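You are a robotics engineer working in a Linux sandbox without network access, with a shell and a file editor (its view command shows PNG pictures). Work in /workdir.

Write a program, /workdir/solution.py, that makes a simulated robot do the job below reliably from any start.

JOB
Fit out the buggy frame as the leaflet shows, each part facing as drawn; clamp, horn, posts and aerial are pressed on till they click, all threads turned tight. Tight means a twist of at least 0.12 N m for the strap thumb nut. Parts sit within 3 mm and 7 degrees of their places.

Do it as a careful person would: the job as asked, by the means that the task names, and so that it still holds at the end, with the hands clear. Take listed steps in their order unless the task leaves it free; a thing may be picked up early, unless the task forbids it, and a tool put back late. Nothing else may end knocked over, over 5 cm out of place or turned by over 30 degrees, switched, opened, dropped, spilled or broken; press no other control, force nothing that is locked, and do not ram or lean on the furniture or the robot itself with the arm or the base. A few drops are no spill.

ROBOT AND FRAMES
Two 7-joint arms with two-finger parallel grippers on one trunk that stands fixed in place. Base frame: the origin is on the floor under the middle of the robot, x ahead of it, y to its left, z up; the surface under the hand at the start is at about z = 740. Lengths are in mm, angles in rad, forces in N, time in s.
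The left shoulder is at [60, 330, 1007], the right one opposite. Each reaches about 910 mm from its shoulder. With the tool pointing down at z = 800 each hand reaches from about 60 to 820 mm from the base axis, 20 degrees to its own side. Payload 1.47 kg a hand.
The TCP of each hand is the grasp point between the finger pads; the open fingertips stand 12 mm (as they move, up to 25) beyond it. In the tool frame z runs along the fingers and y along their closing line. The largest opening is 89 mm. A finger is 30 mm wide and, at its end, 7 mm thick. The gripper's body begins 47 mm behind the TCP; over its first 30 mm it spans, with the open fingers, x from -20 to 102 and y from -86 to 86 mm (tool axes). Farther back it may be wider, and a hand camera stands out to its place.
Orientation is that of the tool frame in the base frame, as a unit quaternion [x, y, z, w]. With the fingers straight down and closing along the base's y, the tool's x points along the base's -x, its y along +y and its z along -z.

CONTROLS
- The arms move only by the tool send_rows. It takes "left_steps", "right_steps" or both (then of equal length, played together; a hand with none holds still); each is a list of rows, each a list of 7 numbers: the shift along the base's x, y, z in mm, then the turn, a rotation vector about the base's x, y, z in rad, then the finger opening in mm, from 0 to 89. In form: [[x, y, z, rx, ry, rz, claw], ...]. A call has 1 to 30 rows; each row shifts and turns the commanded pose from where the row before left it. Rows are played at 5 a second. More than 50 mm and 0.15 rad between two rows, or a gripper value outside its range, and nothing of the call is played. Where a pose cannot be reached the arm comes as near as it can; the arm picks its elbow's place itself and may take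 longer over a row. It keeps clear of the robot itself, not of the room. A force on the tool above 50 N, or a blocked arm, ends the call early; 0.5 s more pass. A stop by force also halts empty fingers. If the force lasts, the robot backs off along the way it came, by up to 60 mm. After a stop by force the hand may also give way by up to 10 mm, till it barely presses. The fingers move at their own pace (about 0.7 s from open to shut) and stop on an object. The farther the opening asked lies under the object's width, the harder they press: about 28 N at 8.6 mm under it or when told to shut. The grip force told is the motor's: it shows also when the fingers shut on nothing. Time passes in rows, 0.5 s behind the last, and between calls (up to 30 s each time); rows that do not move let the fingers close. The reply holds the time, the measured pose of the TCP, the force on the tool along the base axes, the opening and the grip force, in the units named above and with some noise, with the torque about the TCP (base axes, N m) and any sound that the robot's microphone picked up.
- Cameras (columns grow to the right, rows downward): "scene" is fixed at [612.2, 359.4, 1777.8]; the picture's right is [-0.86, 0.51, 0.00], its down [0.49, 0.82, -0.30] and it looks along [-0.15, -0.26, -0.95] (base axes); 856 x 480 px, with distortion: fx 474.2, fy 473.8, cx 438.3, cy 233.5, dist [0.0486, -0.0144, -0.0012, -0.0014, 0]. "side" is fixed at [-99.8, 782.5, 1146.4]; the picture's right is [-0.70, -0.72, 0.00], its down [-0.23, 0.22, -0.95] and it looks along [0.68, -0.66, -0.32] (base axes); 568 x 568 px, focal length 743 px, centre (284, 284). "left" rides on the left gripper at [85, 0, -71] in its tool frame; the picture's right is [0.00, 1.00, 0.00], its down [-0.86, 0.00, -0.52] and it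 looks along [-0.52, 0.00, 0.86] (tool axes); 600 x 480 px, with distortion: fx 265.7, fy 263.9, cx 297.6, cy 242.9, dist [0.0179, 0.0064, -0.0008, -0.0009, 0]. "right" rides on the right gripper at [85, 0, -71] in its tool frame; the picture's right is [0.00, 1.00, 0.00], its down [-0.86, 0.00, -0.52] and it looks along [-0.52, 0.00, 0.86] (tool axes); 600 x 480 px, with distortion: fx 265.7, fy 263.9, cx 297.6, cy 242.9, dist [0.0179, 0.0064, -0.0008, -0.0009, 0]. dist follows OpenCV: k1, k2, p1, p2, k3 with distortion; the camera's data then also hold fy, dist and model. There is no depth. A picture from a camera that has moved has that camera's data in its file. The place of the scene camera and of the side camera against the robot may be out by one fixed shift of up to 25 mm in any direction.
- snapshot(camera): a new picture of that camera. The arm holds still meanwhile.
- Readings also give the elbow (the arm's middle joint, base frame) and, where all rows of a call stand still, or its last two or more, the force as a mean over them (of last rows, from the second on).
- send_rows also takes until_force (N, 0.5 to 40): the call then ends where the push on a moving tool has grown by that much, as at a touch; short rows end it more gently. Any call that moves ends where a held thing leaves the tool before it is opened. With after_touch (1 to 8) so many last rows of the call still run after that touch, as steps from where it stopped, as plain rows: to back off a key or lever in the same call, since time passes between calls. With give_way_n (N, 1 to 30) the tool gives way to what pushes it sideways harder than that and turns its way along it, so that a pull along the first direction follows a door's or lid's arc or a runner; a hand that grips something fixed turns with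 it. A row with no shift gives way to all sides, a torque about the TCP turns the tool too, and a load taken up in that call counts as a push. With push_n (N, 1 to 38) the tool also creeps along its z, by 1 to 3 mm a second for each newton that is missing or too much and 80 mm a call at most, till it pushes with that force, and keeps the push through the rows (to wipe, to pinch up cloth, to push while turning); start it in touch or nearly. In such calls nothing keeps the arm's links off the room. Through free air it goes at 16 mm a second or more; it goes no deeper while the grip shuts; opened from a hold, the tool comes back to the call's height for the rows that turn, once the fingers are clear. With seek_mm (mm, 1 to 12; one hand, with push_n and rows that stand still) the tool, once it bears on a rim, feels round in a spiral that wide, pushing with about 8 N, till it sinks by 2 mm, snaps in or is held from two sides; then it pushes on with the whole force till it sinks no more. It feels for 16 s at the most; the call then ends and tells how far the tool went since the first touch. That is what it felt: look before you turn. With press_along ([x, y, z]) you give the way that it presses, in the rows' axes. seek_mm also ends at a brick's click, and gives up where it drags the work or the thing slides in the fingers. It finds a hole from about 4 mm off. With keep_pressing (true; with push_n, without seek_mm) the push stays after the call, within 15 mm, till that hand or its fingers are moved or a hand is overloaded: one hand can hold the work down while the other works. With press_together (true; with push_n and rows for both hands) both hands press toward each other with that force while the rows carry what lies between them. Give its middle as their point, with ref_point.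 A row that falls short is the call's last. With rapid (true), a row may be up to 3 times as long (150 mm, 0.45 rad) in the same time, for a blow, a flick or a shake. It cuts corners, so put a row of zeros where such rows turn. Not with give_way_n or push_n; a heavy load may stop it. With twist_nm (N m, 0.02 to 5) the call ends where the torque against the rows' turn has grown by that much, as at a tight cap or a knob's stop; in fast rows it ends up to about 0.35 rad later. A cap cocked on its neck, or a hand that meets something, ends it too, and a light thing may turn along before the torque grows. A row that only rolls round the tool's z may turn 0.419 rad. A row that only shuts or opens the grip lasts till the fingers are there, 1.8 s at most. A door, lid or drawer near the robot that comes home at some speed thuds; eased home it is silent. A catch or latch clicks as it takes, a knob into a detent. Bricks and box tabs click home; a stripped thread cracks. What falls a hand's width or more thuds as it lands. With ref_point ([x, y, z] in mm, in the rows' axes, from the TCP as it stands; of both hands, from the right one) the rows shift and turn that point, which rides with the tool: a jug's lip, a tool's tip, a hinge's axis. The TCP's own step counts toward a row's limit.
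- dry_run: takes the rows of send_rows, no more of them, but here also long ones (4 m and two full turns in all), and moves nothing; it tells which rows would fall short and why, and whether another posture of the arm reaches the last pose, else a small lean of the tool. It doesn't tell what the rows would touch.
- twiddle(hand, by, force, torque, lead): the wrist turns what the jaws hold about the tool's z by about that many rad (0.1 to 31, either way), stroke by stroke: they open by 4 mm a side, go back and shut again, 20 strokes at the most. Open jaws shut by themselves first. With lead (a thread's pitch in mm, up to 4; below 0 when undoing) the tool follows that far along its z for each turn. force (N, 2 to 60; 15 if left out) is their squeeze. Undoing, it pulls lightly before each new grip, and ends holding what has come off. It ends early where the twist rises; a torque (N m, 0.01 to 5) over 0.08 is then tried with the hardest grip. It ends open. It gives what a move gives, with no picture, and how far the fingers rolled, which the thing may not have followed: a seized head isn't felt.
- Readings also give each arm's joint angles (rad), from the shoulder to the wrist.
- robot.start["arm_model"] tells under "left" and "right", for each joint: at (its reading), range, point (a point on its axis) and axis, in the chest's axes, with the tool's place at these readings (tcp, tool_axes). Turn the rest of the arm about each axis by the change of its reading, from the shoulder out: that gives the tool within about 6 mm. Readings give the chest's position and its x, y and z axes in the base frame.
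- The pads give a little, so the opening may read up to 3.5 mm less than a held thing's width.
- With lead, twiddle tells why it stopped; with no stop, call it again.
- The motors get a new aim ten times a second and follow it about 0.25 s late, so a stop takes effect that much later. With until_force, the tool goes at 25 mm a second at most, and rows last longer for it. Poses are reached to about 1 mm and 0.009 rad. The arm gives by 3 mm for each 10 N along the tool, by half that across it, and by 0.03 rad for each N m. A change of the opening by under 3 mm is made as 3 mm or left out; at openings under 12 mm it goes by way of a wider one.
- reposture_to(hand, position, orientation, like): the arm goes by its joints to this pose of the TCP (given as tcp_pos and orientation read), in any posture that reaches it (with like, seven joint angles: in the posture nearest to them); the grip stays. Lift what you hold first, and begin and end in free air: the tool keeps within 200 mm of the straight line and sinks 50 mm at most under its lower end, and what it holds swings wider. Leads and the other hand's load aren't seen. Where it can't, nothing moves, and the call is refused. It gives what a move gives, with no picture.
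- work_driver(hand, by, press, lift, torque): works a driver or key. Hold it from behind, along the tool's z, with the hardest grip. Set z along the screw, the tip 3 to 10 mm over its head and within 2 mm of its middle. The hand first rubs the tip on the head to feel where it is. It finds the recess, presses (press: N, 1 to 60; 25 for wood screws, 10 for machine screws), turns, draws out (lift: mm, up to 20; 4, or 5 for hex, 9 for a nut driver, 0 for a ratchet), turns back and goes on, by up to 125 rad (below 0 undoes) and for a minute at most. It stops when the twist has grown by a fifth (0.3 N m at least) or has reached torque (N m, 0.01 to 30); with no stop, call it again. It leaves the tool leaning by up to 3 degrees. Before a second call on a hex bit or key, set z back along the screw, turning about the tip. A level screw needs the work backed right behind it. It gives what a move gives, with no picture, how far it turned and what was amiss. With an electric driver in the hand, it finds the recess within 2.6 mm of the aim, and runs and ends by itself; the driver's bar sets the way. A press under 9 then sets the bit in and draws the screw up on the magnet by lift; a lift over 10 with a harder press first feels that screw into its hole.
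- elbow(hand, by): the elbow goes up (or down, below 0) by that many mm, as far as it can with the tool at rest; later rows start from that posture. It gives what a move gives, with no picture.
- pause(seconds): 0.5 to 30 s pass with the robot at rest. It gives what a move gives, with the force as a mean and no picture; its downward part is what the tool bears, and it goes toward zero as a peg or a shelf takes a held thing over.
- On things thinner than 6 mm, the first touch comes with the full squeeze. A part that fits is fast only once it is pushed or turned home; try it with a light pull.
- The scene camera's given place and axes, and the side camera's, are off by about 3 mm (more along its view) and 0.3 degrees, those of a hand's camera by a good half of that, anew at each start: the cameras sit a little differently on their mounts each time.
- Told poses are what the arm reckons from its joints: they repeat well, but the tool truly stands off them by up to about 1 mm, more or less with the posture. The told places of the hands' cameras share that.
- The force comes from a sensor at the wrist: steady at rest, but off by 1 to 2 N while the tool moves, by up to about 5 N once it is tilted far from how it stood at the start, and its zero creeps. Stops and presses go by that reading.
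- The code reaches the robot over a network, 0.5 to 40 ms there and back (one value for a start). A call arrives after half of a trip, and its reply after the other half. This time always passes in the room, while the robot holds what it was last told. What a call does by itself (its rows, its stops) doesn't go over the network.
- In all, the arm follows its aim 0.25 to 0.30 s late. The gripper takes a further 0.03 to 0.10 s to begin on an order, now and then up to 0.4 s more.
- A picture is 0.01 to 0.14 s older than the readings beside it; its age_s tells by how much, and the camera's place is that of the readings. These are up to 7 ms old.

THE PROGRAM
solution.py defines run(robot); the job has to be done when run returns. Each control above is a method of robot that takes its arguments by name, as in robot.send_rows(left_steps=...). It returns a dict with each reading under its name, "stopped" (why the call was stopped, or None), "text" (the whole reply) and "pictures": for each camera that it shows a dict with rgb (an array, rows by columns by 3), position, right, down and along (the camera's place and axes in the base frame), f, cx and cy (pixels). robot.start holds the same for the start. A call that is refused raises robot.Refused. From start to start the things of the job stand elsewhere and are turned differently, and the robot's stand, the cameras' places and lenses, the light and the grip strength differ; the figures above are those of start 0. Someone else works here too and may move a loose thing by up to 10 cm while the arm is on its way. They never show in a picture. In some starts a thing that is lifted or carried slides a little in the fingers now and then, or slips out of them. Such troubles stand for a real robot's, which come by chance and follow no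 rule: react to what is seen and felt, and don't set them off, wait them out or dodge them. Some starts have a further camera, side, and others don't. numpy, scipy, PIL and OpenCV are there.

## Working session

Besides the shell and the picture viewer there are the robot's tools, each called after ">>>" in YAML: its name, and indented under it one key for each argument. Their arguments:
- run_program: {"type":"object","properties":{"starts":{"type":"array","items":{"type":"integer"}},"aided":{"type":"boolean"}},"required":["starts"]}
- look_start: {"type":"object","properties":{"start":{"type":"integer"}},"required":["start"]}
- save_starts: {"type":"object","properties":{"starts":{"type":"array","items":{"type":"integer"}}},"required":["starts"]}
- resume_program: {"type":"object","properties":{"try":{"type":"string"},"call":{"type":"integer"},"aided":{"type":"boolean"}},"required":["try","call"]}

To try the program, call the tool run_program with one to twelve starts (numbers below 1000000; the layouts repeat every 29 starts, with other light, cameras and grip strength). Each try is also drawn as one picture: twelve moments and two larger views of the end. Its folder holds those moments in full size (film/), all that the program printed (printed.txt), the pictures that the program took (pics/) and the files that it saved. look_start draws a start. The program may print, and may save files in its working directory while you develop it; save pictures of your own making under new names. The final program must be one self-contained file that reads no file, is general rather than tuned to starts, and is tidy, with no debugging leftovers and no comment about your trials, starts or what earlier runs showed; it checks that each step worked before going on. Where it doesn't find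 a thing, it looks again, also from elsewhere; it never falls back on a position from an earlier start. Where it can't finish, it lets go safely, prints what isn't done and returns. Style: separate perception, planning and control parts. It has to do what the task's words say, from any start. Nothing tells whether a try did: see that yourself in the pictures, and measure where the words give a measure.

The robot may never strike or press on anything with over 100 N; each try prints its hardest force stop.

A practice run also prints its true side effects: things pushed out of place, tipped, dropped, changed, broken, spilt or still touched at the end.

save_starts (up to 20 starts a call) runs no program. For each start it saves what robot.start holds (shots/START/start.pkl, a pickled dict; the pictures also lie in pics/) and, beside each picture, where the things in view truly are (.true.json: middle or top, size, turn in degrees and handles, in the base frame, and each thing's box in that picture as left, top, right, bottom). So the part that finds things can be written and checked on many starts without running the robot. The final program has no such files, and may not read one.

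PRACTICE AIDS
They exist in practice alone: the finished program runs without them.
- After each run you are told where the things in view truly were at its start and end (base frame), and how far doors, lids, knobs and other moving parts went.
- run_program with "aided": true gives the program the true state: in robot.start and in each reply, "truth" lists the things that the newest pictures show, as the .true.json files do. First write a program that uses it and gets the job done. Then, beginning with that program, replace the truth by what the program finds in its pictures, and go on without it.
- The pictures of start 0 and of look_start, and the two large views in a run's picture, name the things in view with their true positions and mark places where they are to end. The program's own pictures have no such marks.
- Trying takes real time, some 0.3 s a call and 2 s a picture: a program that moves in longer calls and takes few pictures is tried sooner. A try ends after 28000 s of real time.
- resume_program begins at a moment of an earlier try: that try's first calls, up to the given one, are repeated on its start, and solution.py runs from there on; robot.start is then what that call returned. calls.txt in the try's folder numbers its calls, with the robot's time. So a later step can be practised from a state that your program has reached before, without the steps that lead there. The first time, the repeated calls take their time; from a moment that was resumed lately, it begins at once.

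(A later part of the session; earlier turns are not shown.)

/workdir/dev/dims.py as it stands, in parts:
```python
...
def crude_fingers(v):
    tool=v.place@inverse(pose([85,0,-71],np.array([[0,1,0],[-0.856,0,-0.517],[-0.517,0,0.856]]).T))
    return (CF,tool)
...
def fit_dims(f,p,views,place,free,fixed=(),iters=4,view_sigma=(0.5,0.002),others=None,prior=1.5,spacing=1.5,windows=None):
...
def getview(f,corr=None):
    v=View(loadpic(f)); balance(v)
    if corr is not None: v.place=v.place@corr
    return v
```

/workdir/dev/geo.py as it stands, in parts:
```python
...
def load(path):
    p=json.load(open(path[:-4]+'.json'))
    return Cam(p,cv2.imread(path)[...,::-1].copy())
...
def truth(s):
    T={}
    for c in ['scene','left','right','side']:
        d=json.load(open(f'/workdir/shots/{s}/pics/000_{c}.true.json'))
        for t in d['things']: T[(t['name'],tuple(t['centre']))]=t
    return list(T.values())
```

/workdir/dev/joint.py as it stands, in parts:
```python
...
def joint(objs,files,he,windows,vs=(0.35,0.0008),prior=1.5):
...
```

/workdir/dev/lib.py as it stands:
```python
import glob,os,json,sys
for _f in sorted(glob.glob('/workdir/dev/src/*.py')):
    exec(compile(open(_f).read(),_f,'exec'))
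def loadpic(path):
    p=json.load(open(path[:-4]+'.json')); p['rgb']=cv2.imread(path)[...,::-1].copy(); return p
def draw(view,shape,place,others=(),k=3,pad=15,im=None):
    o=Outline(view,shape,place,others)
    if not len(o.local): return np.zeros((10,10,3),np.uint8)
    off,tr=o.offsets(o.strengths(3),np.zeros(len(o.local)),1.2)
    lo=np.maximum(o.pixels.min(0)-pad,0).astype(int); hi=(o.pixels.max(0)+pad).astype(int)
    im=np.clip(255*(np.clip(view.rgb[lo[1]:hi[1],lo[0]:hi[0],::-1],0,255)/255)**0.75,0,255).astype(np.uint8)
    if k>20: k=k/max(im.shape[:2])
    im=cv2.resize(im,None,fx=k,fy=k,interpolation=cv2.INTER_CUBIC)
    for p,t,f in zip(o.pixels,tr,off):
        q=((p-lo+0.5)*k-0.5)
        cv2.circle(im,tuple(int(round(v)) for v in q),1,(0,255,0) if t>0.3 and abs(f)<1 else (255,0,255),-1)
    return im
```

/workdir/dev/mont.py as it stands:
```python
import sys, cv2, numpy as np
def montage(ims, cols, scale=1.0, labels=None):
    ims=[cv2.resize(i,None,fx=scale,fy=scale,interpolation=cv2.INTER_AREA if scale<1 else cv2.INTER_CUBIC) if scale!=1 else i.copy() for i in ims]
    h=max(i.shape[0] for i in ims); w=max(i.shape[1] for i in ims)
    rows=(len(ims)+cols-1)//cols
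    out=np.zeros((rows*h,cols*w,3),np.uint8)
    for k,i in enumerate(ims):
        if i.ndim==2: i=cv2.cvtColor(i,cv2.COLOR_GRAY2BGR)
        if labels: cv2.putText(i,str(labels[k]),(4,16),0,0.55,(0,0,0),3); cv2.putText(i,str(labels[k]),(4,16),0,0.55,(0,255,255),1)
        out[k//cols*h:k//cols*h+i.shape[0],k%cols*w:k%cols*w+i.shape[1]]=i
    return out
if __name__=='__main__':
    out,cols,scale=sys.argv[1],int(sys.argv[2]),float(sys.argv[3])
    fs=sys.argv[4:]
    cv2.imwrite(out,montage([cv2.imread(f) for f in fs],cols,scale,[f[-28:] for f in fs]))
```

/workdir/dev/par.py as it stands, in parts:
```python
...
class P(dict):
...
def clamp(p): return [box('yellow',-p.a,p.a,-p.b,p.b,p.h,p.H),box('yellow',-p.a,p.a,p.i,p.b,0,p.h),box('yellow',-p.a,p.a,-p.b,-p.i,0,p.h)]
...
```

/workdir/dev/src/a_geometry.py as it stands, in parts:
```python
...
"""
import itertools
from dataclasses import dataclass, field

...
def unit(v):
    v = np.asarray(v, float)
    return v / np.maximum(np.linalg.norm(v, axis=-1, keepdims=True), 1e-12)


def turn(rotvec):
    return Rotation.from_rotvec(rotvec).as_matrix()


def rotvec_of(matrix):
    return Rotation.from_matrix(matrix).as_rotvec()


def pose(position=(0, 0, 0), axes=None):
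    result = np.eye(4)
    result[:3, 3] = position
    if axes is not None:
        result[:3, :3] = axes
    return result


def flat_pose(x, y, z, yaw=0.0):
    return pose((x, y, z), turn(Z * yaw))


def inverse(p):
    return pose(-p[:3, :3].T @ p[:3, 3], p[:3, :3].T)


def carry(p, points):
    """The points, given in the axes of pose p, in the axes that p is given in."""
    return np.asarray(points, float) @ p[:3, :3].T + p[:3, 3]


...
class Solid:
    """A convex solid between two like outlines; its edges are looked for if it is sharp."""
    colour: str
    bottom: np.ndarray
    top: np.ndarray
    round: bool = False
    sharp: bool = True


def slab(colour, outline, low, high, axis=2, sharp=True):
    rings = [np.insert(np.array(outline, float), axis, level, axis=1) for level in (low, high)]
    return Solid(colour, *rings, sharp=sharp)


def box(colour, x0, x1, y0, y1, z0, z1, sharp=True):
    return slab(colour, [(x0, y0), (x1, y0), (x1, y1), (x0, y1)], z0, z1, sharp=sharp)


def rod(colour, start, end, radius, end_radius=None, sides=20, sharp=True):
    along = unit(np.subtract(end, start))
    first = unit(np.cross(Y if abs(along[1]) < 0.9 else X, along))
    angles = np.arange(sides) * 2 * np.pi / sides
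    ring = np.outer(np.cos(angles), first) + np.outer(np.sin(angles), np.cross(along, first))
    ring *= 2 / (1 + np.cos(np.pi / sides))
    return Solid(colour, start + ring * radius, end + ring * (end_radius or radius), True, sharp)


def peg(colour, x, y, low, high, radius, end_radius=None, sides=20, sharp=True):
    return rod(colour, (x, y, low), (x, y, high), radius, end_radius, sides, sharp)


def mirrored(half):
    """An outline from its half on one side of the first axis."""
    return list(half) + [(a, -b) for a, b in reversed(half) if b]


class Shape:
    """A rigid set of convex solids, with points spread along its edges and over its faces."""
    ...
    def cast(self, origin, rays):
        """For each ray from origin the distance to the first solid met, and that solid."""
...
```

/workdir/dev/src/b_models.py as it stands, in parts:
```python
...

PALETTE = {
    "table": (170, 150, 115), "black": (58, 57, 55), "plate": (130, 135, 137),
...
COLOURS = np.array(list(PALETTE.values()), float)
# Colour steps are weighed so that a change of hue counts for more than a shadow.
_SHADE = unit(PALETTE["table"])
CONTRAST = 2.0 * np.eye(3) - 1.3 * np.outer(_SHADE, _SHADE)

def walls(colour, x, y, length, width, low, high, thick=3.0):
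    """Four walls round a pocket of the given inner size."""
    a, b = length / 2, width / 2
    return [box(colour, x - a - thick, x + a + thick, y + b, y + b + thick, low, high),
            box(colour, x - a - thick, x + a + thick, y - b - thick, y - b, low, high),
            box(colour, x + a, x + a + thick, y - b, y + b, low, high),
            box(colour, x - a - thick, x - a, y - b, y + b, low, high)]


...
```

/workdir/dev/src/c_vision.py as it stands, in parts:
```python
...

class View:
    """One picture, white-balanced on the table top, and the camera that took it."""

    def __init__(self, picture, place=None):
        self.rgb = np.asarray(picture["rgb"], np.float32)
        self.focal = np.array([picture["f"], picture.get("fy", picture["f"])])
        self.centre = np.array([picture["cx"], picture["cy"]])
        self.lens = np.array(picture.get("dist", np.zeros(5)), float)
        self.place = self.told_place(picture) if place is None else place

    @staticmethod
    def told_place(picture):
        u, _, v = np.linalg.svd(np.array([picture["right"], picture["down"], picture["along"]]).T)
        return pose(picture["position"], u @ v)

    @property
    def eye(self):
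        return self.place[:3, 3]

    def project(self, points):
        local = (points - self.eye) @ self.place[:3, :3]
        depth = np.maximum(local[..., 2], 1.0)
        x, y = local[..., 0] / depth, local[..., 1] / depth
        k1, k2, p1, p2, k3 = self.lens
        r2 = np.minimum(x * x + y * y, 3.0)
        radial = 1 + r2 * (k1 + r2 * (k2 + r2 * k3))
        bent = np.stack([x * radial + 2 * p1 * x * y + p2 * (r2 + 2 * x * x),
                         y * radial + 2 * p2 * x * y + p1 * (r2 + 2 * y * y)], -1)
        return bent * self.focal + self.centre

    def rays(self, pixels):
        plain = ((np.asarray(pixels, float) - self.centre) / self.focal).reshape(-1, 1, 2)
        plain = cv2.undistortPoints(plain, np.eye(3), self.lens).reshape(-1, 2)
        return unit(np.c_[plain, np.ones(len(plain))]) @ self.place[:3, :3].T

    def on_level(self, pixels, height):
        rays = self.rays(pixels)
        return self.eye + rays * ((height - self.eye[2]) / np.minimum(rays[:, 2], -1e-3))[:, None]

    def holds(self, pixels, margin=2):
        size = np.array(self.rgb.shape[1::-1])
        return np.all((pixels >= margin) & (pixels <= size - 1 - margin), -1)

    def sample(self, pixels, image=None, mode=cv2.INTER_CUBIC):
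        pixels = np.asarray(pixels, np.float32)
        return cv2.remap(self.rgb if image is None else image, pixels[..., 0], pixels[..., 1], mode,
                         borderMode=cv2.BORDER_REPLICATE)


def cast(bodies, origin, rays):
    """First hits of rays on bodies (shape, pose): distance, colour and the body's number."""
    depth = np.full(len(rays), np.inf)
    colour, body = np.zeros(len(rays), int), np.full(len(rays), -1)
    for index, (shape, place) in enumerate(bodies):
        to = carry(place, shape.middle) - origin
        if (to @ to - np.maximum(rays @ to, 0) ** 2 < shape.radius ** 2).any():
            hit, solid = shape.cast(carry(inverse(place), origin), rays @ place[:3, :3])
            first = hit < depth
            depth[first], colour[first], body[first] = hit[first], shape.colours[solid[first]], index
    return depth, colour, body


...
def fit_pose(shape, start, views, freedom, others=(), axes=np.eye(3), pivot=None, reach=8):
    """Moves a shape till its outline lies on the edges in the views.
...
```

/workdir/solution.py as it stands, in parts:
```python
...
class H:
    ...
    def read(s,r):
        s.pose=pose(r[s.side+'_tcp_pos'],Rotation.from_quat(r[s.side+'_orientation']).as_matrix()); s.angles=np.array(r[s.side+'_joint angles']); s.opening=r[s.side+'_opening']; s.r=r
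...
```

View /workdir/out/m1.png

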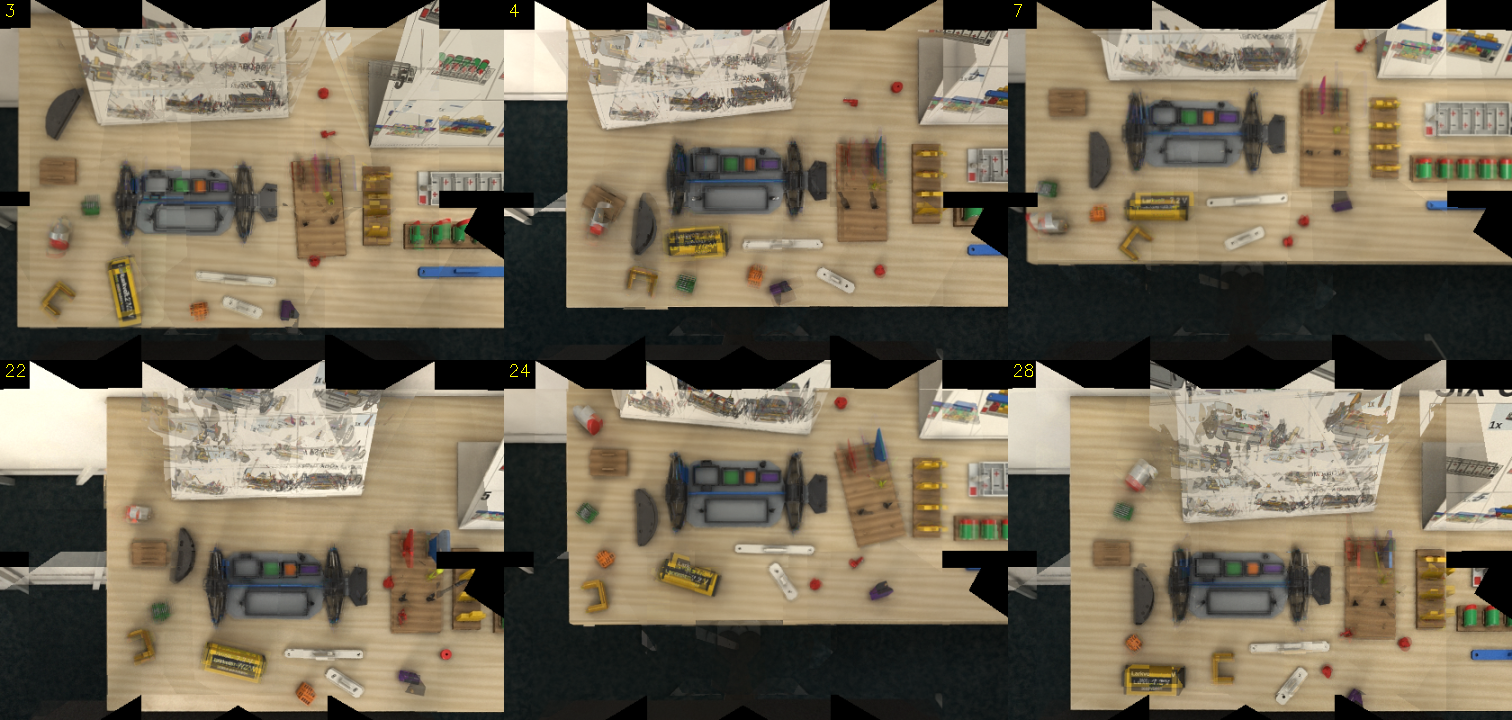

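```bash
cd /workdir; python3 - <<'EOF'
s=open('dev/src/b_models.py').read()
a=s.index("def walls(")
s=s[:a]+'''def block(colour, x, y, length, width, low, high, sharp=True):
    return box(colour, x - length / 2, x + length / 2, y - width / 2, y + width / 2, low, high, sharp)


def walls(colour, x, y, length, width, low, high, thick=2.5):
    """Four walls round a pocket of the given inner size."""
    return [wall for side in (0.5, -0.5) for wall in (
        block(colour, x, y + side * (width + thick), length + 2 * thick, thick, low, high),
        block(colour, x + side * (length + thick), y, thick, width, low, high))]


def chamfered(a, b, cut):
    return mirrored([(a, b - cut), (a - cut, b), (cut - a, b), (-a, b - cut)])


def hole(x, y, level, radius):
    return peg("hole", x, y, level - 0.1, level + 0.1, radius, sides=12)


def frame_solids():
    """The buggy frame: x points to its front, z is the height over the table."""
    solids = [slab("plate", mirrored([(106.6, 18), (95.6, 56), (71.6, 73), (-91, 73), (-111, 58)]), 0, 3.3),
              box("plate", -150, 165, -20, 20, 0, 3.3, sharp=False),
              slab("black", mirrored([(200, 40), (176, 44), (160, 20.3)]), 0, 3.3),
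              rod("blue", (-107, 0, 8.8), (107, 0, 8.8), 2.2),
              block("blue", -107.8, 37.6, 3.6, 36.8, 3.3, 40.2),
              block("green", -12, 36, 29.6, 27.6, 3.3, 3.6),
              block("orange", 30, 36, 21.8, 25.6, 3.3, 3.6),
              block("purple", 73, 36, 35.8, 15.4, 3.3, 3.6),
              peg("black", 58, 63, 3.3, 11.6, 6.4), peg("black", 58, 63, 11.6, 18.2, 2.1)]
    for x, y, length, width, top in ((-66, 38, 51.5, 37.5, 11.6), (-12, 36, 35.5, 33.5, 9.8),
                                     (30, 36, 27.5, 31.5, 9.8), (73, 36, 41.5, 21.5, 9.8),
                                     (0, -38, 133.5, 47.5, 10.9), (-66, 12, 17.3, 9, 10.3),
                                     (-66, 64, 17.3, 9, 10.3)):
        solids += walls("black", x, y, length, width, 3.3, top)
    for end in (1, -1):
        axle = 128.5 * end
        solids += [peg("black", 78 * end, -38, 3.3, 27.2, 4.35), peg("steel", 78 * end, -38, 27.2, 39.2, 2.5),
                   peg("steel", 186, 28 * end, 3.3, 35, 2.5), block("black", axle, 0, 44, 38.2, 3.3, 29.1)]
        solids += walls("black", axle, 0, 6.5, 31.5, 29.1, 37.9)
        for side in (1, -1):
            solids += [peg("steel", axle + k * 15.1, side * 12.1, 29.1, 31.3, 2.3, sides=12) for k in (1, -1)]
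            solids += [slab("black", [(axle + dx, side * y) for dx, y in ((-23, 20), (23, 20), (9, 82), (-9, 82))],
                            4, 28, sharp=False),
                       rod("blue", (axle, side * 82, 16), (axle, side * 97, 16), 6, sharp=False)]
    return solids


def stay_solids(colour, height):
    wing = [(16, 11.5), (42, height - 11.4), (42, height - 2.6), (39.4, height)]
    return [block(colour, 0, 0, 5, 30, 0, 11.5),
            slab(colour, wing + [(-y, z) for y, z in reversed(wing)], -2.5, 2.5, axis=0)]


def leaflet_solids(width, length):
    """A sheet that leans back along x by 30 degrees, on a stand."""
    back, up = length * 0.5, length * 0.866
    return [slab("paper", [(0, 2), (back, up + 2), (back + 3.5, up), (3.5, 0)], -width / 2, width / 2, axis=1),
            slab("paper", [(4, 0), (0.6 * back + 4, 0.6 * up), (back, 0)], 8 - width / 2, width / 2 - 8, axis=1,
                 sharp=False)]


@dataclass
class Kind:
    """A sort of thing: how it looks, how it may lie, and where it can be pinched.

    rests are the directions that may point down, the usual one first. It looks the same in so
    many turns about its z (ROUND for any). A pinch is a point, a closing line and a width.
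    """
    solids: list
    key: str
    rests: list
    turns: int = 1
    pinches: list = ()
    spacing: float = 1.5

    @functools.cached_property
    def shape(self):
        return Shape(self.solids, self.spacing)

    def variants(self, place):
        return [place @ flat_pose(0, 0, 0, 2 * np.pi * k / self.turns) for k in range(self.turns)]

    def resting(self, down, x, y, level, yaw):
        """Its pose with that direction down and its middle over x, y."""
        axes = turn(Z * yaw) @ Rotation.align_vectors([-Z], [down])[0].as_matrix()
        middle = axes @ self.shape.middle
        return pose((x - middle[0], y - middle[1], level - (self.shape.corners @ axes[2]).min()), axes)


ROUND = 24
KINDS = {
    "frame": Kind(frame_solids(), "plate", [-Z], spacing=2.0),
    "rack": Kind([block("board", 0, 0, 108, 220, 0, 8)], "board", [-Z], 2, spacing=2.0),
    "cradle": Kind([block("board", 0, 0, 82, 62, 0, 8)], "board", [-Z], 2, spacing=2.0),
    "leaflet": Kind(leaflet_solids(426, 303), "paper", [-Z], spacing=6.0),
    "servo": Kind([block("purple", 0, 0, 40, 20, 0, 25.6), block("black", 0, 0, 40, 20, 25.6, 35),
                   peg("black", 10, 0, 35, 37.7, 6.4), peg("brass", 10, 0, 37.7, 43, 2.7, sides=12)],
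                  "purple", [-Z, Y, -Y, X, -X], 1, [((0, 0, 22), Y, 20), ((0, 0, 22), X, 40)]),
    "receiver": Kind([block("orange", 0, 0, 26, 30, 0, 18)]
                     + [block("black", x, y, 2.9, 6.9, 18, 18.1)
                        for x in (-7.5, -2.5, 2.5, 7.5) for y in (9.5, -9.5)],
                     "orange", [-Z, Y, X, Z], 2, [((0, 0, 11), Y, 30), ((0, 0, 11), X, 26)]),
    "controller": Kind([block("green", 0, 0, 34, 32, 0, 16.5)]
                       + [block("steel", 0, 4.06 * k, 28, 1.5, 16.5, 23) for k in range(-3, 4)],
                       "green", [-Z, Y, X, Z], 2, [((0, 0, 11), Y, 32), ((0, 0, 11), X, 34)]),
    "motor": Kind([peg("steel", 0, 0, -24.2, 16, 18, sides=32), peg("red", 0, 0, 16, 24.2, 18, sides=32),
                   peg("brass", 0, 0, -36.9, -30.3, 5.5, sides=12)],
                  "red", [-X, Z], ROUND, [((0, 0, 0), Y, 36)]),
    "pack": Kind([block("yellow", 0, 0, 119.4, 46, 0, 23), block("black", 0, 0, 99.6, 29.8, 23, 23.1)]
                 + [block("black", x, 0, 6.3, 46, 0, 23) for x in (62.85, -62.85)],
                 "yellow", [-Z, Y, Z], 2, [((0, 0, 14), Y, 46), ((0, 0, 11.5), Z, 23)]),
    "horn": Kind([peg("red", 0, 0, 0, 12.3, 6.8, sides=24), box("red", -3, 3, -24.6, -5, 7.7, 11.9),
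                  peg("steel", 0, 0, 12.3, 13.8, 2.2, sides=10), peg("steel", 0, -20.8, 11.9, 16.5, 1.9, sides=8),
                  hole(0, 0, 0, 3.3)],
                 "red", [(1, -0.156, 0), (-1, -0.156, 0), -Z, (0, -0.16, 1)], 1,
                 [((0, 0, 7), X, 13.6), ((0, -8.9, 9), Y, 31.4), ((0, 0, 6.9), Z, 13.8)], spacing=1.0),
    "clamp": Kind([block("yellow", 0, 0, 16, 60, 39, 46)] + [block("yellow", 0, y, 16, 7, 0, 39) for y in (26.5, -26.5)],
                  "yellow", [X, -Z, Z, Y], 2, [((0, 0, 34), Y, 60), ((0, 0, 42), X, 16)]),
    "buffer": Kind([slab("black", mirrored([(22.8, 8), (19, 25.6), (8.9, 44.9), (-7.1, 61.8), (-18, 61.8)]), 0, 17.8),
                    hole(0, 28, 17.8, 3.5), hole(0, -28, 17.8, 3.5)],
                   "black", [-Z, -X], 1, [((2.4, 0, 10), X, 40.8), ((2.4, 0, 8.9), Z, 17.8)]),
    "strap": Kind([slab("white", chamfered(88, 9, 4), 0, 5.2), block("white", 0, 0, 51, 7.2, 5.2, 17.5),
                   hole(78, 0, 5.2, 3), hole(-78, 0, 5.2, 3)],
                  "white", [-Z, (0, 1, 0.44), Z], 2, [((0, 0, 12), Y, 7.2), ((0, 0, 12), X, 51)]),
    "brace": Kind([slab("white", chamfered(12, 45, 5), 0, 4.2), block("white", 0, 0, 7, 26.8, 4.2, 15.5),
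                   hole(0, 28, 4.2, 3.5), hole(0, -28, 4.2, 3.5)],
                  "white", [-Z, (1, 0, 0.75), Z], 2, [((0, 0, 10), X, 7), ((0, 0, 10), Y, 26.8)]),
    "nut": Kind([peg("red", 0, 0, 3, 11.5, 10.9, sides=28), peg("red", 0, 0, 0, 3, 7), hole(0, 0, 11.5, 2.8),
                 hole(0, 0, 0, 2.8)], "red", [-Z, Z, X], ROUND, [((0, 0, 7.5), Y, 21.8)], spacing=1.0),
    "tall stay": Kind(stay_solids("blue", 52), "blue", [-Z, X], 2, [((0, 0, 40), X, 5)]),
    "short stay": Kind(stay_solids("red", 38), "red", [-Z, X], 2, [((0, 0, 27), X, 5)]),
    "post": Kind([peg("black", 0, 0, 0, 16.6, 6.9), peg("black", 0, 0, 16.6, 20, 6.9, 3.45),
                  peg("black", 0, 0, 20, 55.3, 3.45, sides=16), peg("black", 0, 0, 55.3, 59.5, 3.45, 2, sides=16)],
                 "black", [-Z, (1, 0, 0.09)], ROUND, [((0, 0, 10), Y, 13.8), ((0, 0, 36), Y, 6.9)], spacing=1.0),
    "aerial": Kind([peg("lime", 0, 0, 0, 17, 6.2), peg("lime", 0, 0, 17, 21, 6.2, 1.5),
                    peg("lime", 0, 0, 21, 89.6, 1.5, sides=12), peg("black", 0, 0, 89.6, 96.7, 2.4, sides=12)],
                   "lime", [-Z, (1, 0, 0.048)], ROUND, [((0, 0, 10), Y, 12.4), ((0, 0, 42), Y, 3)], spacing=1.0),
}


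def finger_outline(half_width, tip, cut):
    return [(-half_width, -38), (half_width, -38), (half_width, tip - cut), (half_width - cut, tip),
            (cut - half_width, tip), (-half_width, tip - cut)]


# A finger has its origin at the tip of its pad's face; a knuckle swings about the x axis.
FINGER = Shape([slab("finger", finger_outline(14.4, -1.8, 1.7), -0.1, 1.9, axis=1),
                slab("finger", finger_outline(15.9, -0.7, 2.4), 1.9, 6.7, axis=1),
                box("finger", -7.9, 7.9, 6.7, 13.6, -45, -9.1)], 1.5)
LINK = Shape([slab("finger", [(4, -39), (15, -39), (49, -72), (42, -80), (20, -66), (4, -50)], -8, 8, axis=0,
                   sharp=False)], 4.0)
KNUCKLE = Shape([box("finger", -15, 15, 0, 62, -7, 7, sharp=False)], 4.0)
PALM = Shape([Solid("white", *[np.array([(x, 50, z), (x, -50, z), (-x, -50, z), (-x, 50, z)], float)
                               for x, z in ((24, -48), (38, -100))], sharp=False)], 4.0)
CASING = Shape([box("white", -40, 40, -48, 48, -185, -100, sharp=False),
                box("black", -56, -30, -17, 17, -121, -83, sharp=False),
                slab("black", [(102, -61), (70, -78), (30, -130), (36, -150), (118, -88)], -19, 19, axis=1,
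                     sharp=False)], 5.0)


def fingertip(opening):
    """How far the fingertips stand beyond the TCP."""
    return np.sqrt(55 ** 2 - (opening / 2 - 8.95) ** 2) - 29.6


def gripper_bodies(tool, opening):
    """The two fingers, then the rest of the gripper that its own camera sees."""
    sides = [tool, tool @ flat_pose(0, 0, 0, np.pi)]
    tips = [side @ pose((0, opening / 2, fingertip(opening))) for side in sides]
    swing = pose((0, 20, -74.5), turn(X * np.arccos((opening / 2 - 8.95) / 55)))
    return ([(FINGER, tip) for tip in tips] + [(LINK, tip) for tip in tips]
            + [(KNUCKLE, side @ swing) for side in sides] + [(PALM, tool)])
'''
open('dev/src/b_models.py','w').write(s)
s=open('dev/src/a_geometry.py').read()
s=s.replace("import itertools\n","import functools\nimport itertools\n")
open('dev/src/a_geometry.py','w').write(s)
EOF
cat > dev/t1.py <<'EOF'
import time; t=time.time()
from dims import *
print(time.time()-t)
for k,v in KINDS.items():
    t=time.time(); s=v.shape; print(k,len(s.edge_points),len(s.skin),round(time.time()-t,2),end='; ')
import pickle
O,files,places,he=pickle.load(open('out/joint.pkl','rb'))
print()
print({k:round(v,2) for k,v in O[0][1].items()},O[0][2][:3,3])
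V=[]
c=np.array([740,376,748.])
for f,p in zip(files,places):
    v=getview(f); v.place=p
    if np.linalg.norm(v.eye-c)<260 and v.holds(v.project(c[None]),20)[0] and v.project(c)[1]<330: V.append(v)
print(len(V))
a=np.radians(102); z=np.array([np.cos(a),np.sin(a),0]); x=np.array([0,0,1.]); R=np.array([x,np.cross(z,x),z]).T
pl=pose(c-R@[0,0,23],R); oth=[[crude_fingers(v)] for v in V]
fit=fit_pose(KINDS['clamp'].shape,pl,V,(3,3,0.3,0,0,0.1),oth); print(fit.share)
p,pl,pls,per=fit_dims(par.clamp,par.clamp.defaults,V,fit.place,(2,2,0.01,0,0,0.05),iters=6)
sh=Shape(par.clamp(par.P(p)))
cv2.imwrite('out/m1.png',montage([draw(v,sh,q,[crude_fingers(v)],k=300) for v,q in zip(V,pls)][:4],4))
EOF
python3 dev/t1.py
```

```text
0.4557011127471924
frame 9056 17867 0.28; rack 672 5988 0.01; cradle 304 1408 0.0; leaflet 488 5518 0.01; servo 524 1186 0.01; receiver 356 824 0.01; controller 860 1400 0.01; motor 1320 1644 0.02; pack 1228 4124 0.01; horn 554 628 0.01; clamp 536 1436 0.0; buffer 534 2588 0.01; strap 752 1936 0.01; brace 456 1320 0.01; nut 524 669 0.01; tall stay 422 1400 0.0; short stay 398 1086 0.0; post 1228 850 0.01; aerial 1468 1106 0.01; 
{'zp': np.float64(3.66), 'xr': np.float64(-110.46), 'xr2': np.float64(-90.63), 'yr': np.float64(57.75), 'W': np.float64(72.7), 'xf1': np.float64(72.19), 'xf2': np.float64(95.8), 'yf2': np.float64(56.0), 'xf3': np.float64(107.23), 'yf3': np.float64(18.07), 'mx': np.float64(-65.79), 'my': np.float64(38.34), 'ml': np.float64(51.52), 'mw': np.float64(37.27), 'mh': np.float64(11.56), 'th': np.float64(2.59), 'ex': np.float64(-11.57), 'ey': np.float64(36.22), 'el': np.float64(35.41), 'ew': np.float64(33.47), 'eh': np.float64(9.73), 'rx': np.float64(30.5), 'ry': np.float64(36.19), 'rl': np.float64(27.43), 'rw': np.float64(31.42), 'rh': np.float64(9.78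), 'sx': np.float64(73.55), 'sy': np.float64(36.2), 'sl': np.float64(41.47), 'sw': np.float64(21.43), 'sh': np.float64(9.81), 'px': np.float64(0.43), 'py': np.float64(-37.85), 'pl': np.float64(133.62), 'pw': np.float64(47.47), 'ph': np.float64(10.91), 'cx': np.float64(-65.9), 'cy': np.float64(26.0), 'cl': np.float64(17.05), 'cw': np.float64(9.33), 'ch': np.float64(10.3), 'ct': np.float64(2.73), 'gl': np.float64(14.84), 'gw': np.float64(13.8), 'ol': np.float64(10.88), 'ow': np.float64(12.75), 'ul': np.float64(17.85), 'uw': np.float64(7.72), 'shz': np.float64(8.76), 'shr': np.float64(2.18), 'tx': np.float64(78.52), 'tx2': np.float64(-77.1), 'ty': np.float64(-37.95), 'tr': np.float64(4.35), 'th1': np.float64(27.24), 'tr2': np.float64(2.51), 'th2': np.float64(39.18), 'bx': np.float64(186.84), 'by': np.float64(28.01), 'br': np.float64(1.04), 'bh': np.float64(35.0), 'fz': np.float64(3.13), 'f0': np.float64(160.62), 'f0y': np.float64(20.29), 'f1': np.float64(176.51), 'f1y': np.float64(43.9), 'f2': np.float64(200.45), 'f2y': np.float64(39.95), 'ax': np.float64(58.59), 'ay': np.float64(62.99), 'ar': np.float64(6.38), 'ah': np.float64(11.63), 'ar2': np.float64(2.06), 'ah2': np.float64(18.16), 'AX': np.float64(128.59), 'gx': np.float64(22.04), 'gy': np.float64(19.11), 'gh': np.float64(29.11), 'scx': np.float64(15.16), 'scy': np.float64(12.1), 'scr': np.float64(2.32), 'sch': np.float64(31.34), 'kl': np.float64(6.02), 'kw': np.float64(32.39), 'kh': np.float64(37.87), 'kt': np.float64(2.3), 'mpx': np.float64(-107.38), 'mpt': np.float64(3.63), 'mpy0': np.float64(19.28), 'mpy1': np.float64(56.12), 'mph': np.float64(40.18)} [580.44723581 105.49187687 740.0000015 ]
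3
0.5666041275797373
clamp pos [746.28 352.55 747.7 ] yaw -78.1 med 0.16 a=7.41 b=29.77 i=22.30 h=36.94 H=45.01
```

```bash
cd /workdir; cat > dev/t1.py <<'EOF'
from geo import *
for t in truth(0): print(t['name'],t['size'],t['foot_top_z'],{k:v for k,v in t.items() if k not in('name','centre','size','yaw','tilt','foot_top_z','box')})
EOF
python3 dev/t1.py
```

```text
buggy motor [63.0, 36.0, 36.0] [740.0, 776.0] {}
speed controller [34.0, 32.0, 23.0] [740.0, 763.0] {}
receiver [26.0, 30.0, 18.0] [740.0, 758.0] {}
steering servo [40.0, 20.0, 44.0] [740.0, 783.0] {}
drive pack [132.0, 46.0, 23.0] [740.0, 763.0] {}
pack strap [176.0, 18.0, 18.0] [740.0, 758.0] {}
front buffer [41.0, 124.0, 18.0] [740.0, 758.0] {}
buffer brace [24.0, 90.0, 16.0] [740.0, 756.0] {}
short red damper stay [5.0, 84.0, 38.0] [748.0, 786.0] {}
tall blue damper stay [5.0, 84.0, 52.0] [748.0, 800.0] {}
motor clamp [16.0, 60.0, 46.0] [740.0, 756.0] {}
strap thumb nut [22.0, 21.0, 12.0] [740.0, 752.0] {}
body post [14.0, 14.0, 60.0] [748.0, 808.0] {}
strap thumb nut [22.0, 21.0, 12.0] [740.0, 752.0] {}
body post [14.0, 14.0, 60.0] [748.0, 808.0] {}
servo horn [14.0, 32.0, 17.0] [737.0, 755.0] {}
```

View /workdir/out/m1.png

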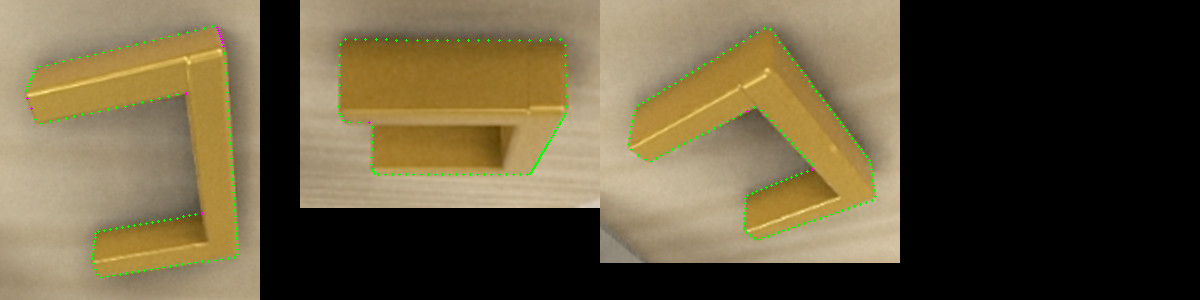

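```bash
cd /workdir; python3 - <<'EOF'
s=open('dev/src/b_models.py').read()
s=s.replace('''peg("steel", 0, 0, -24.2, 16, 18, sides=32), peg("red", 0, 0, 16, 24.2, 18, sides=32),
                   peg("brass", 0, 0, -36.9, -30.3, 5.5, sides=12)]''','''peg("steel", 0, 0, -24.5, 16, 18, sides=32), peg("red", 0, 0, 16, 24.5, 18, sides=32),
                   peg("brass", 0, 0, -37.5, -30.5, 5.5, sides=12)]''')
s=s.replace('''[block("yellow", 0, 0, 16, 60, 39, 46)] + [block("yellow", 0, y, 16, 7, 0, 39) for y in (26.5, -26.5)],''','''[block("yellow", 0, 0, 15.6, 59.6, 37.6, 45.7)]
                  + [block("yellow", 0, y, 15.6, 7.6, 0.3, 37.6) for y in (26, -26)],''')
s=s.replace("37.7, 43, 2.7","37.7, 43.5, 2.7")
a=s.index("PALETTE = {"); b=s.index("# Colour steps")
s=s[:a]+'''# Each colour as it looks in even light, and how much darker and brighter it may be lit.
PALETTE = {
    "table": ((170, 150, 115), 0.5, 1.4), "black": ((58, 57, 55), 0.3, 1.7),
    "plate": ((130, 135, 137), 0.55, 1.2), "steel": ((175, 175, 172), 0.4, 1.5),
    "white": ((185, 182, 173), 0.6, 1.4), "red": ((175, 45, 42), 0.4, 1.5),
    "green": ((52, 112, 58), 0.45, 1.6), "orange": ((190, 102, 42), 0.5, 1.4),
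    "purple": ((105, 68, 145), 0.35, 1.5), "yellow": ((185, 150, 42), 0.45, 1.4),
    "blue": ((42, 92, 160), 0.4, 1.5), "lime": ((160, 170, 45), 0.5, 1.4),
    "brass": ((165, 120, 50), 0.5, 1.4), "board": ((140, 105, 70), 0.55, 1.2),
    "paper": ((205, 202, 192), 0.55, 1.3), "hole": ((20, 20, 20), 0.0, 3.0),
    "finger": ((35, 34, 32), 0.3, 1.7),
}
COLOUR_NAMES = list(PALETTE)
COLOURS = np.array([colour for colour, _, _ in PALETTE.values()], float)
'''+s[b:].replace('unit(PALETTE["table"])','unit(COLOURS[0])')
s+='''

def merged(bodies):
    """One shape from several bodies (shape, pose)."""
    return Shape([Solid(s.colour, carry(place, s.bottom), carry(place, s.top), s.sharp)
                  for shape, place in bodies for s in shape.solids], 1.5)
'''
open('dev/src/b_models.py','w').write(s)

s=open('dev/src/a_geometry.py').read()
s=s.replace("    round: bool = False\n","").replace("ring * (end_radius or radius), True, sharp)","ring * (end_radius or radius), sharp)")
open('dev/src/a_geometry.py','w').write(s)

s=open('dev/src/c_vision.py').read()
a=s.index("class View:"); b=s.index("    @property\n    def eye")
s=s[:a]+'''def told_place(picture):
    u, _, v = np.linalg.svd(np.array([picture["right"], picture["down"], picture["along"]]).T)
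    return pose(picture["position"], u @ v)


class Camera:
    """A hand's camera: where it sits on the tool, and how it shows the table's colour."""

    def __init__(self, picture, tool):
        self.told = self.mount = inverse(tool) @ told_place(picture)
        self.table = np.array([157.0, 140.0, 108.0])
        self.window = 0.13

    def balanced(self, rgb):
        """The picture with the table top brought to its usual colour."""
        some = rgb[:440:4, ::4].reshape(-1, 3) + 1.0
        off = np.abs(some / some[:, 1:2] - self.table / self.table[1]).max(1)
        table = some[(off < self.window) & (some[:, 1] > 70)]
        if len(table) > 300:
            brightness = np.median(table[:, 1])
            if self.window > 0.1:
                self.table, self.window = np.median(table, 0), 0.05
            self.table = self.table * brightness / self.table[1]
        return (rgb * (COLOURS[0] / self.table)).astype(np.float32)

    def calibrate(self, views):
        """Finds the camera's true place from the outline of the open fingers in its views."""
        fingers = merged(gripper_bodies(np.eye(4), np.mean([view.opening for view in views])))
        still = [copy.copy(view) for view in views]
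        for view in still:
            view.place = self.mount
        fit = fit_pose(fingers, np.eye(4), still, (2.5, 2.5, 2.5, 0.003, 0.003, 0.003),
                       pivot=self.mount[:3, 3], reach=14)
        self.mount = inverse(fit.place) @ self.mount
        for view in views:
            view.place = view.tool @ self.mount
        return fit


def colour_distance(rgb, name):
    colour, darkest, brightest = PALETTE[name]
    colour = np.float32(colour)
    shade = np.clip(rgb @ (colour / (colour @ colour)), darkest, brightest)
    return np.linalg.norm(rgb - shade[..., None] * colour, axis=-1)


class View:
    """One picture of a hand's camera, with that camera's place and the gripper before it."""

    def __init__(self, picture, camera, opening):
        self.rgb = camera.balanced(np.asarray(picture["rgb"]))
        self.focal = np.array([picture["f"], picture.get("fy", picture["f"])])
        self.centre = np.array([picture["cx"], picture["cy"]])
        self.lens = np.array(picture.get("dist", np.zeros(5)), float)
        self.tool = told_place(picture) @ inverse(camera.told)
        self.place = self.tool @ camera.mount
        self.opening = opening
        self.gripper = gripper_bodies(self.tool, opening)
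        self._matches = {}

'''+s[b:]
a=s.index("def cast(bodies")
s=s[:a].rstrip()+'''

    def covered(self, bodies, margin):
        """The pixels that the bodies (shape, pose) cover, and so many more round them."""
        mask = np.zeros(self.rgb.shape[:2], np.uint8)
        for shape, place in bodies:
            for solid in shape.solids:
                corners = carry(place, np.vstack([solid.bottom, solid.top]))
                corners = corners[(corners - self.eye) @ self.place[:3, 2] > 3]
                if len(corners):
                    hull = cv2.convexHull(np.clip(self.project(corners), -9999, 9999).astype(np.int32))
                    cv2.fillConvexPoly(mask, hull, 1)
        return cv2.dilate(mask, np.ones((2 * margin + 1,) * 2, np.uint8)).astype(np.float32)

    @functools.cached_property
    def open(self):
        """1 where the picture shows the room, 0 where it shows the gripper."""
        return np.pad(1 - self.covered(self.gripper, 3)[1:-1, 1:-1], 1)

    @functools.cached_property
    def _nearest(self):
        smooth = cv2.GaussianBlur(self.rgb, (0, 0), 0.6)
        return smooth, functools.reduce(np.minimum, (colour_distance(smooth, name) for name in PALETTE))

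    def match(self, name):
        """How much each pixel looks like a colour of the palette, from 0 to 1."""
        if name not in self._matches:
            smooth, nearest = self._nearest
            softness = 3 + 0.045 * smooth.max(-1)
            self._matches[name] = np.exp((nearest - colour_distance(smooth, name)) / softness)
        return self._matches[name]

    def read(self, image, points):
        """The values of an image of this view at a grid of points in the room."""
        return self.sample(self.project(points), image, cv2.INTER_LINEAR)


'''+s[a:]
open('dev/src/c_vision.py','w').write(s)
s=open('dev/src/a_geometry.py').read()
s=s.replace("import functools\n","import copy\nimport functools\n")
open('dev/src/a_geometry.py','w').write(s)
EOF
cat >> dev/lib.py <<'EOF'
import pickle,time
np.set_printoptions(suppress=True,linewidth=200,precision=3)
def quat_pose(p,q): return pose(p,Rotation.from_quat(q).as_matrix())
def load_survey(s,run='012',verbose=False):
    st,log=pickle.load(open(f'/workdir/runs/{run}_start{s}/survey.pkl','rb')); views=[]; cams={}
    for h in ('left','right'):
        cam=cams[h]=Camera(st['pictures'][h],quat_pose(st[h+'_tcp_pos'],st[h+'_orientation']))
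        vs=[View(p,cam,o) for side,p,T,o,q in log if side==h]
        fit=cam.calibrate([v for v in vs if v.opening>88])
        for v in vs: v.place=v.tool@cam.mount
        C=inverse(cam.told)@cam.mount
        if verbose: print(s,h,'share',round(fit.share,2),fit.count,'corr',C[:3,3],rotvec_of(C[:3,:3])*1000,'mount',cam.mount[:3,3])
        views+=vs
    return st,views,cams
EOF
cat > dev/t1.py <<'EOF'
from lib import *
for s in (0,3,4,6,7,22,24,28):
    t=time.time(); st,V,c=load_survey(s,verbose=True)
print(time.time()-t)
EOF
python3 dev/t1.py
```

```text
0 left share 0.57 453 corr [ 0.584 -0.732  4.552] [0.76  0.754 2.226] mount [ 82.175  -0.314 -68.125]
0 right share 0.85 450 corr [-0.194  0.9    0.325] [0.089 0.149 1.121] mount [ 83.761   0.376 -70.487]
3 left share 0.53 456 corr [-0.959 -3.384 -0.189] [1.437 0.552 0.443] mount [ 87.091  -0.459 -71.105]
3 right share 0.87 456 corr [-0.43   0.373 -1.959] [-0.144  1.033  2.456] mount [ 86.297  -0.129 -72.168]
4 left share 0.56 459 corr [-1.498 -0.737  5.941] [ 1.019 -0.066 -0.974] mount [ 83.765  -2.202 -66.832]
4 right share 0.83 453 corr [ 1.259  0.536 -1.27 ] [-0.061  0.423  1.023] mount [ 85.057   0.561 -71.533]
6 left share 0.56 456 corr [ 1.242 -0.41  -0.048] [0.059 1.91  2.329] mount [ 85.976   0.387 -72.03 ]
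6 right share 0.79 453 corr [ 1.299 -0.271 -0.198] [0.149 1.095 3.112] mount [ 85.193   0.829 -69.998]
7 left share 0.53 456 corr [ 3.575 -0.779  3.747] [ 0.695  0.292 -0.228] mount [ 83.929   1.982 -69.198]
7 right share 0.7 453 corr [ 2.469 -0.121 -2.097] [ 0.492  0.186 -0.275] mount [ 85.653   2.155 -71.903]
22 left share 0.62 456 corr [-0.528 -4.084  1.506] [0.592 0.998 1.818] mount [ 86.817  -0.126 -69.098]
22 right share 0.83 450 corr [-0.056  2.553 -0.353] [-0.38   0.164  1.784] mount [ 83.296   0.443 -72.021]
24 left share 0.55 453 corr [2.182 2.014 0.961] [-0.143  1.194  2.29 ] mount [ 83.18    1.151 -72.522]
24 right share 0.72 453 corr [-1.778  0.654 -1.195] [ 0.518 -0.052  0.391] mount [ 84.158  -2.178 -71.661]
28 left share 0.58 456 corr [-1.287 -1.638 -0.783] [-0.115  0.784  0.563] mount [ 86.861  -0.217 -72.293]
28 right share 0.84 453 corr [0.22  0.244 1.416] [0.267 0.718 1.477] mount [ 84.858   0.373 -69.515]
0.33258056640625
```

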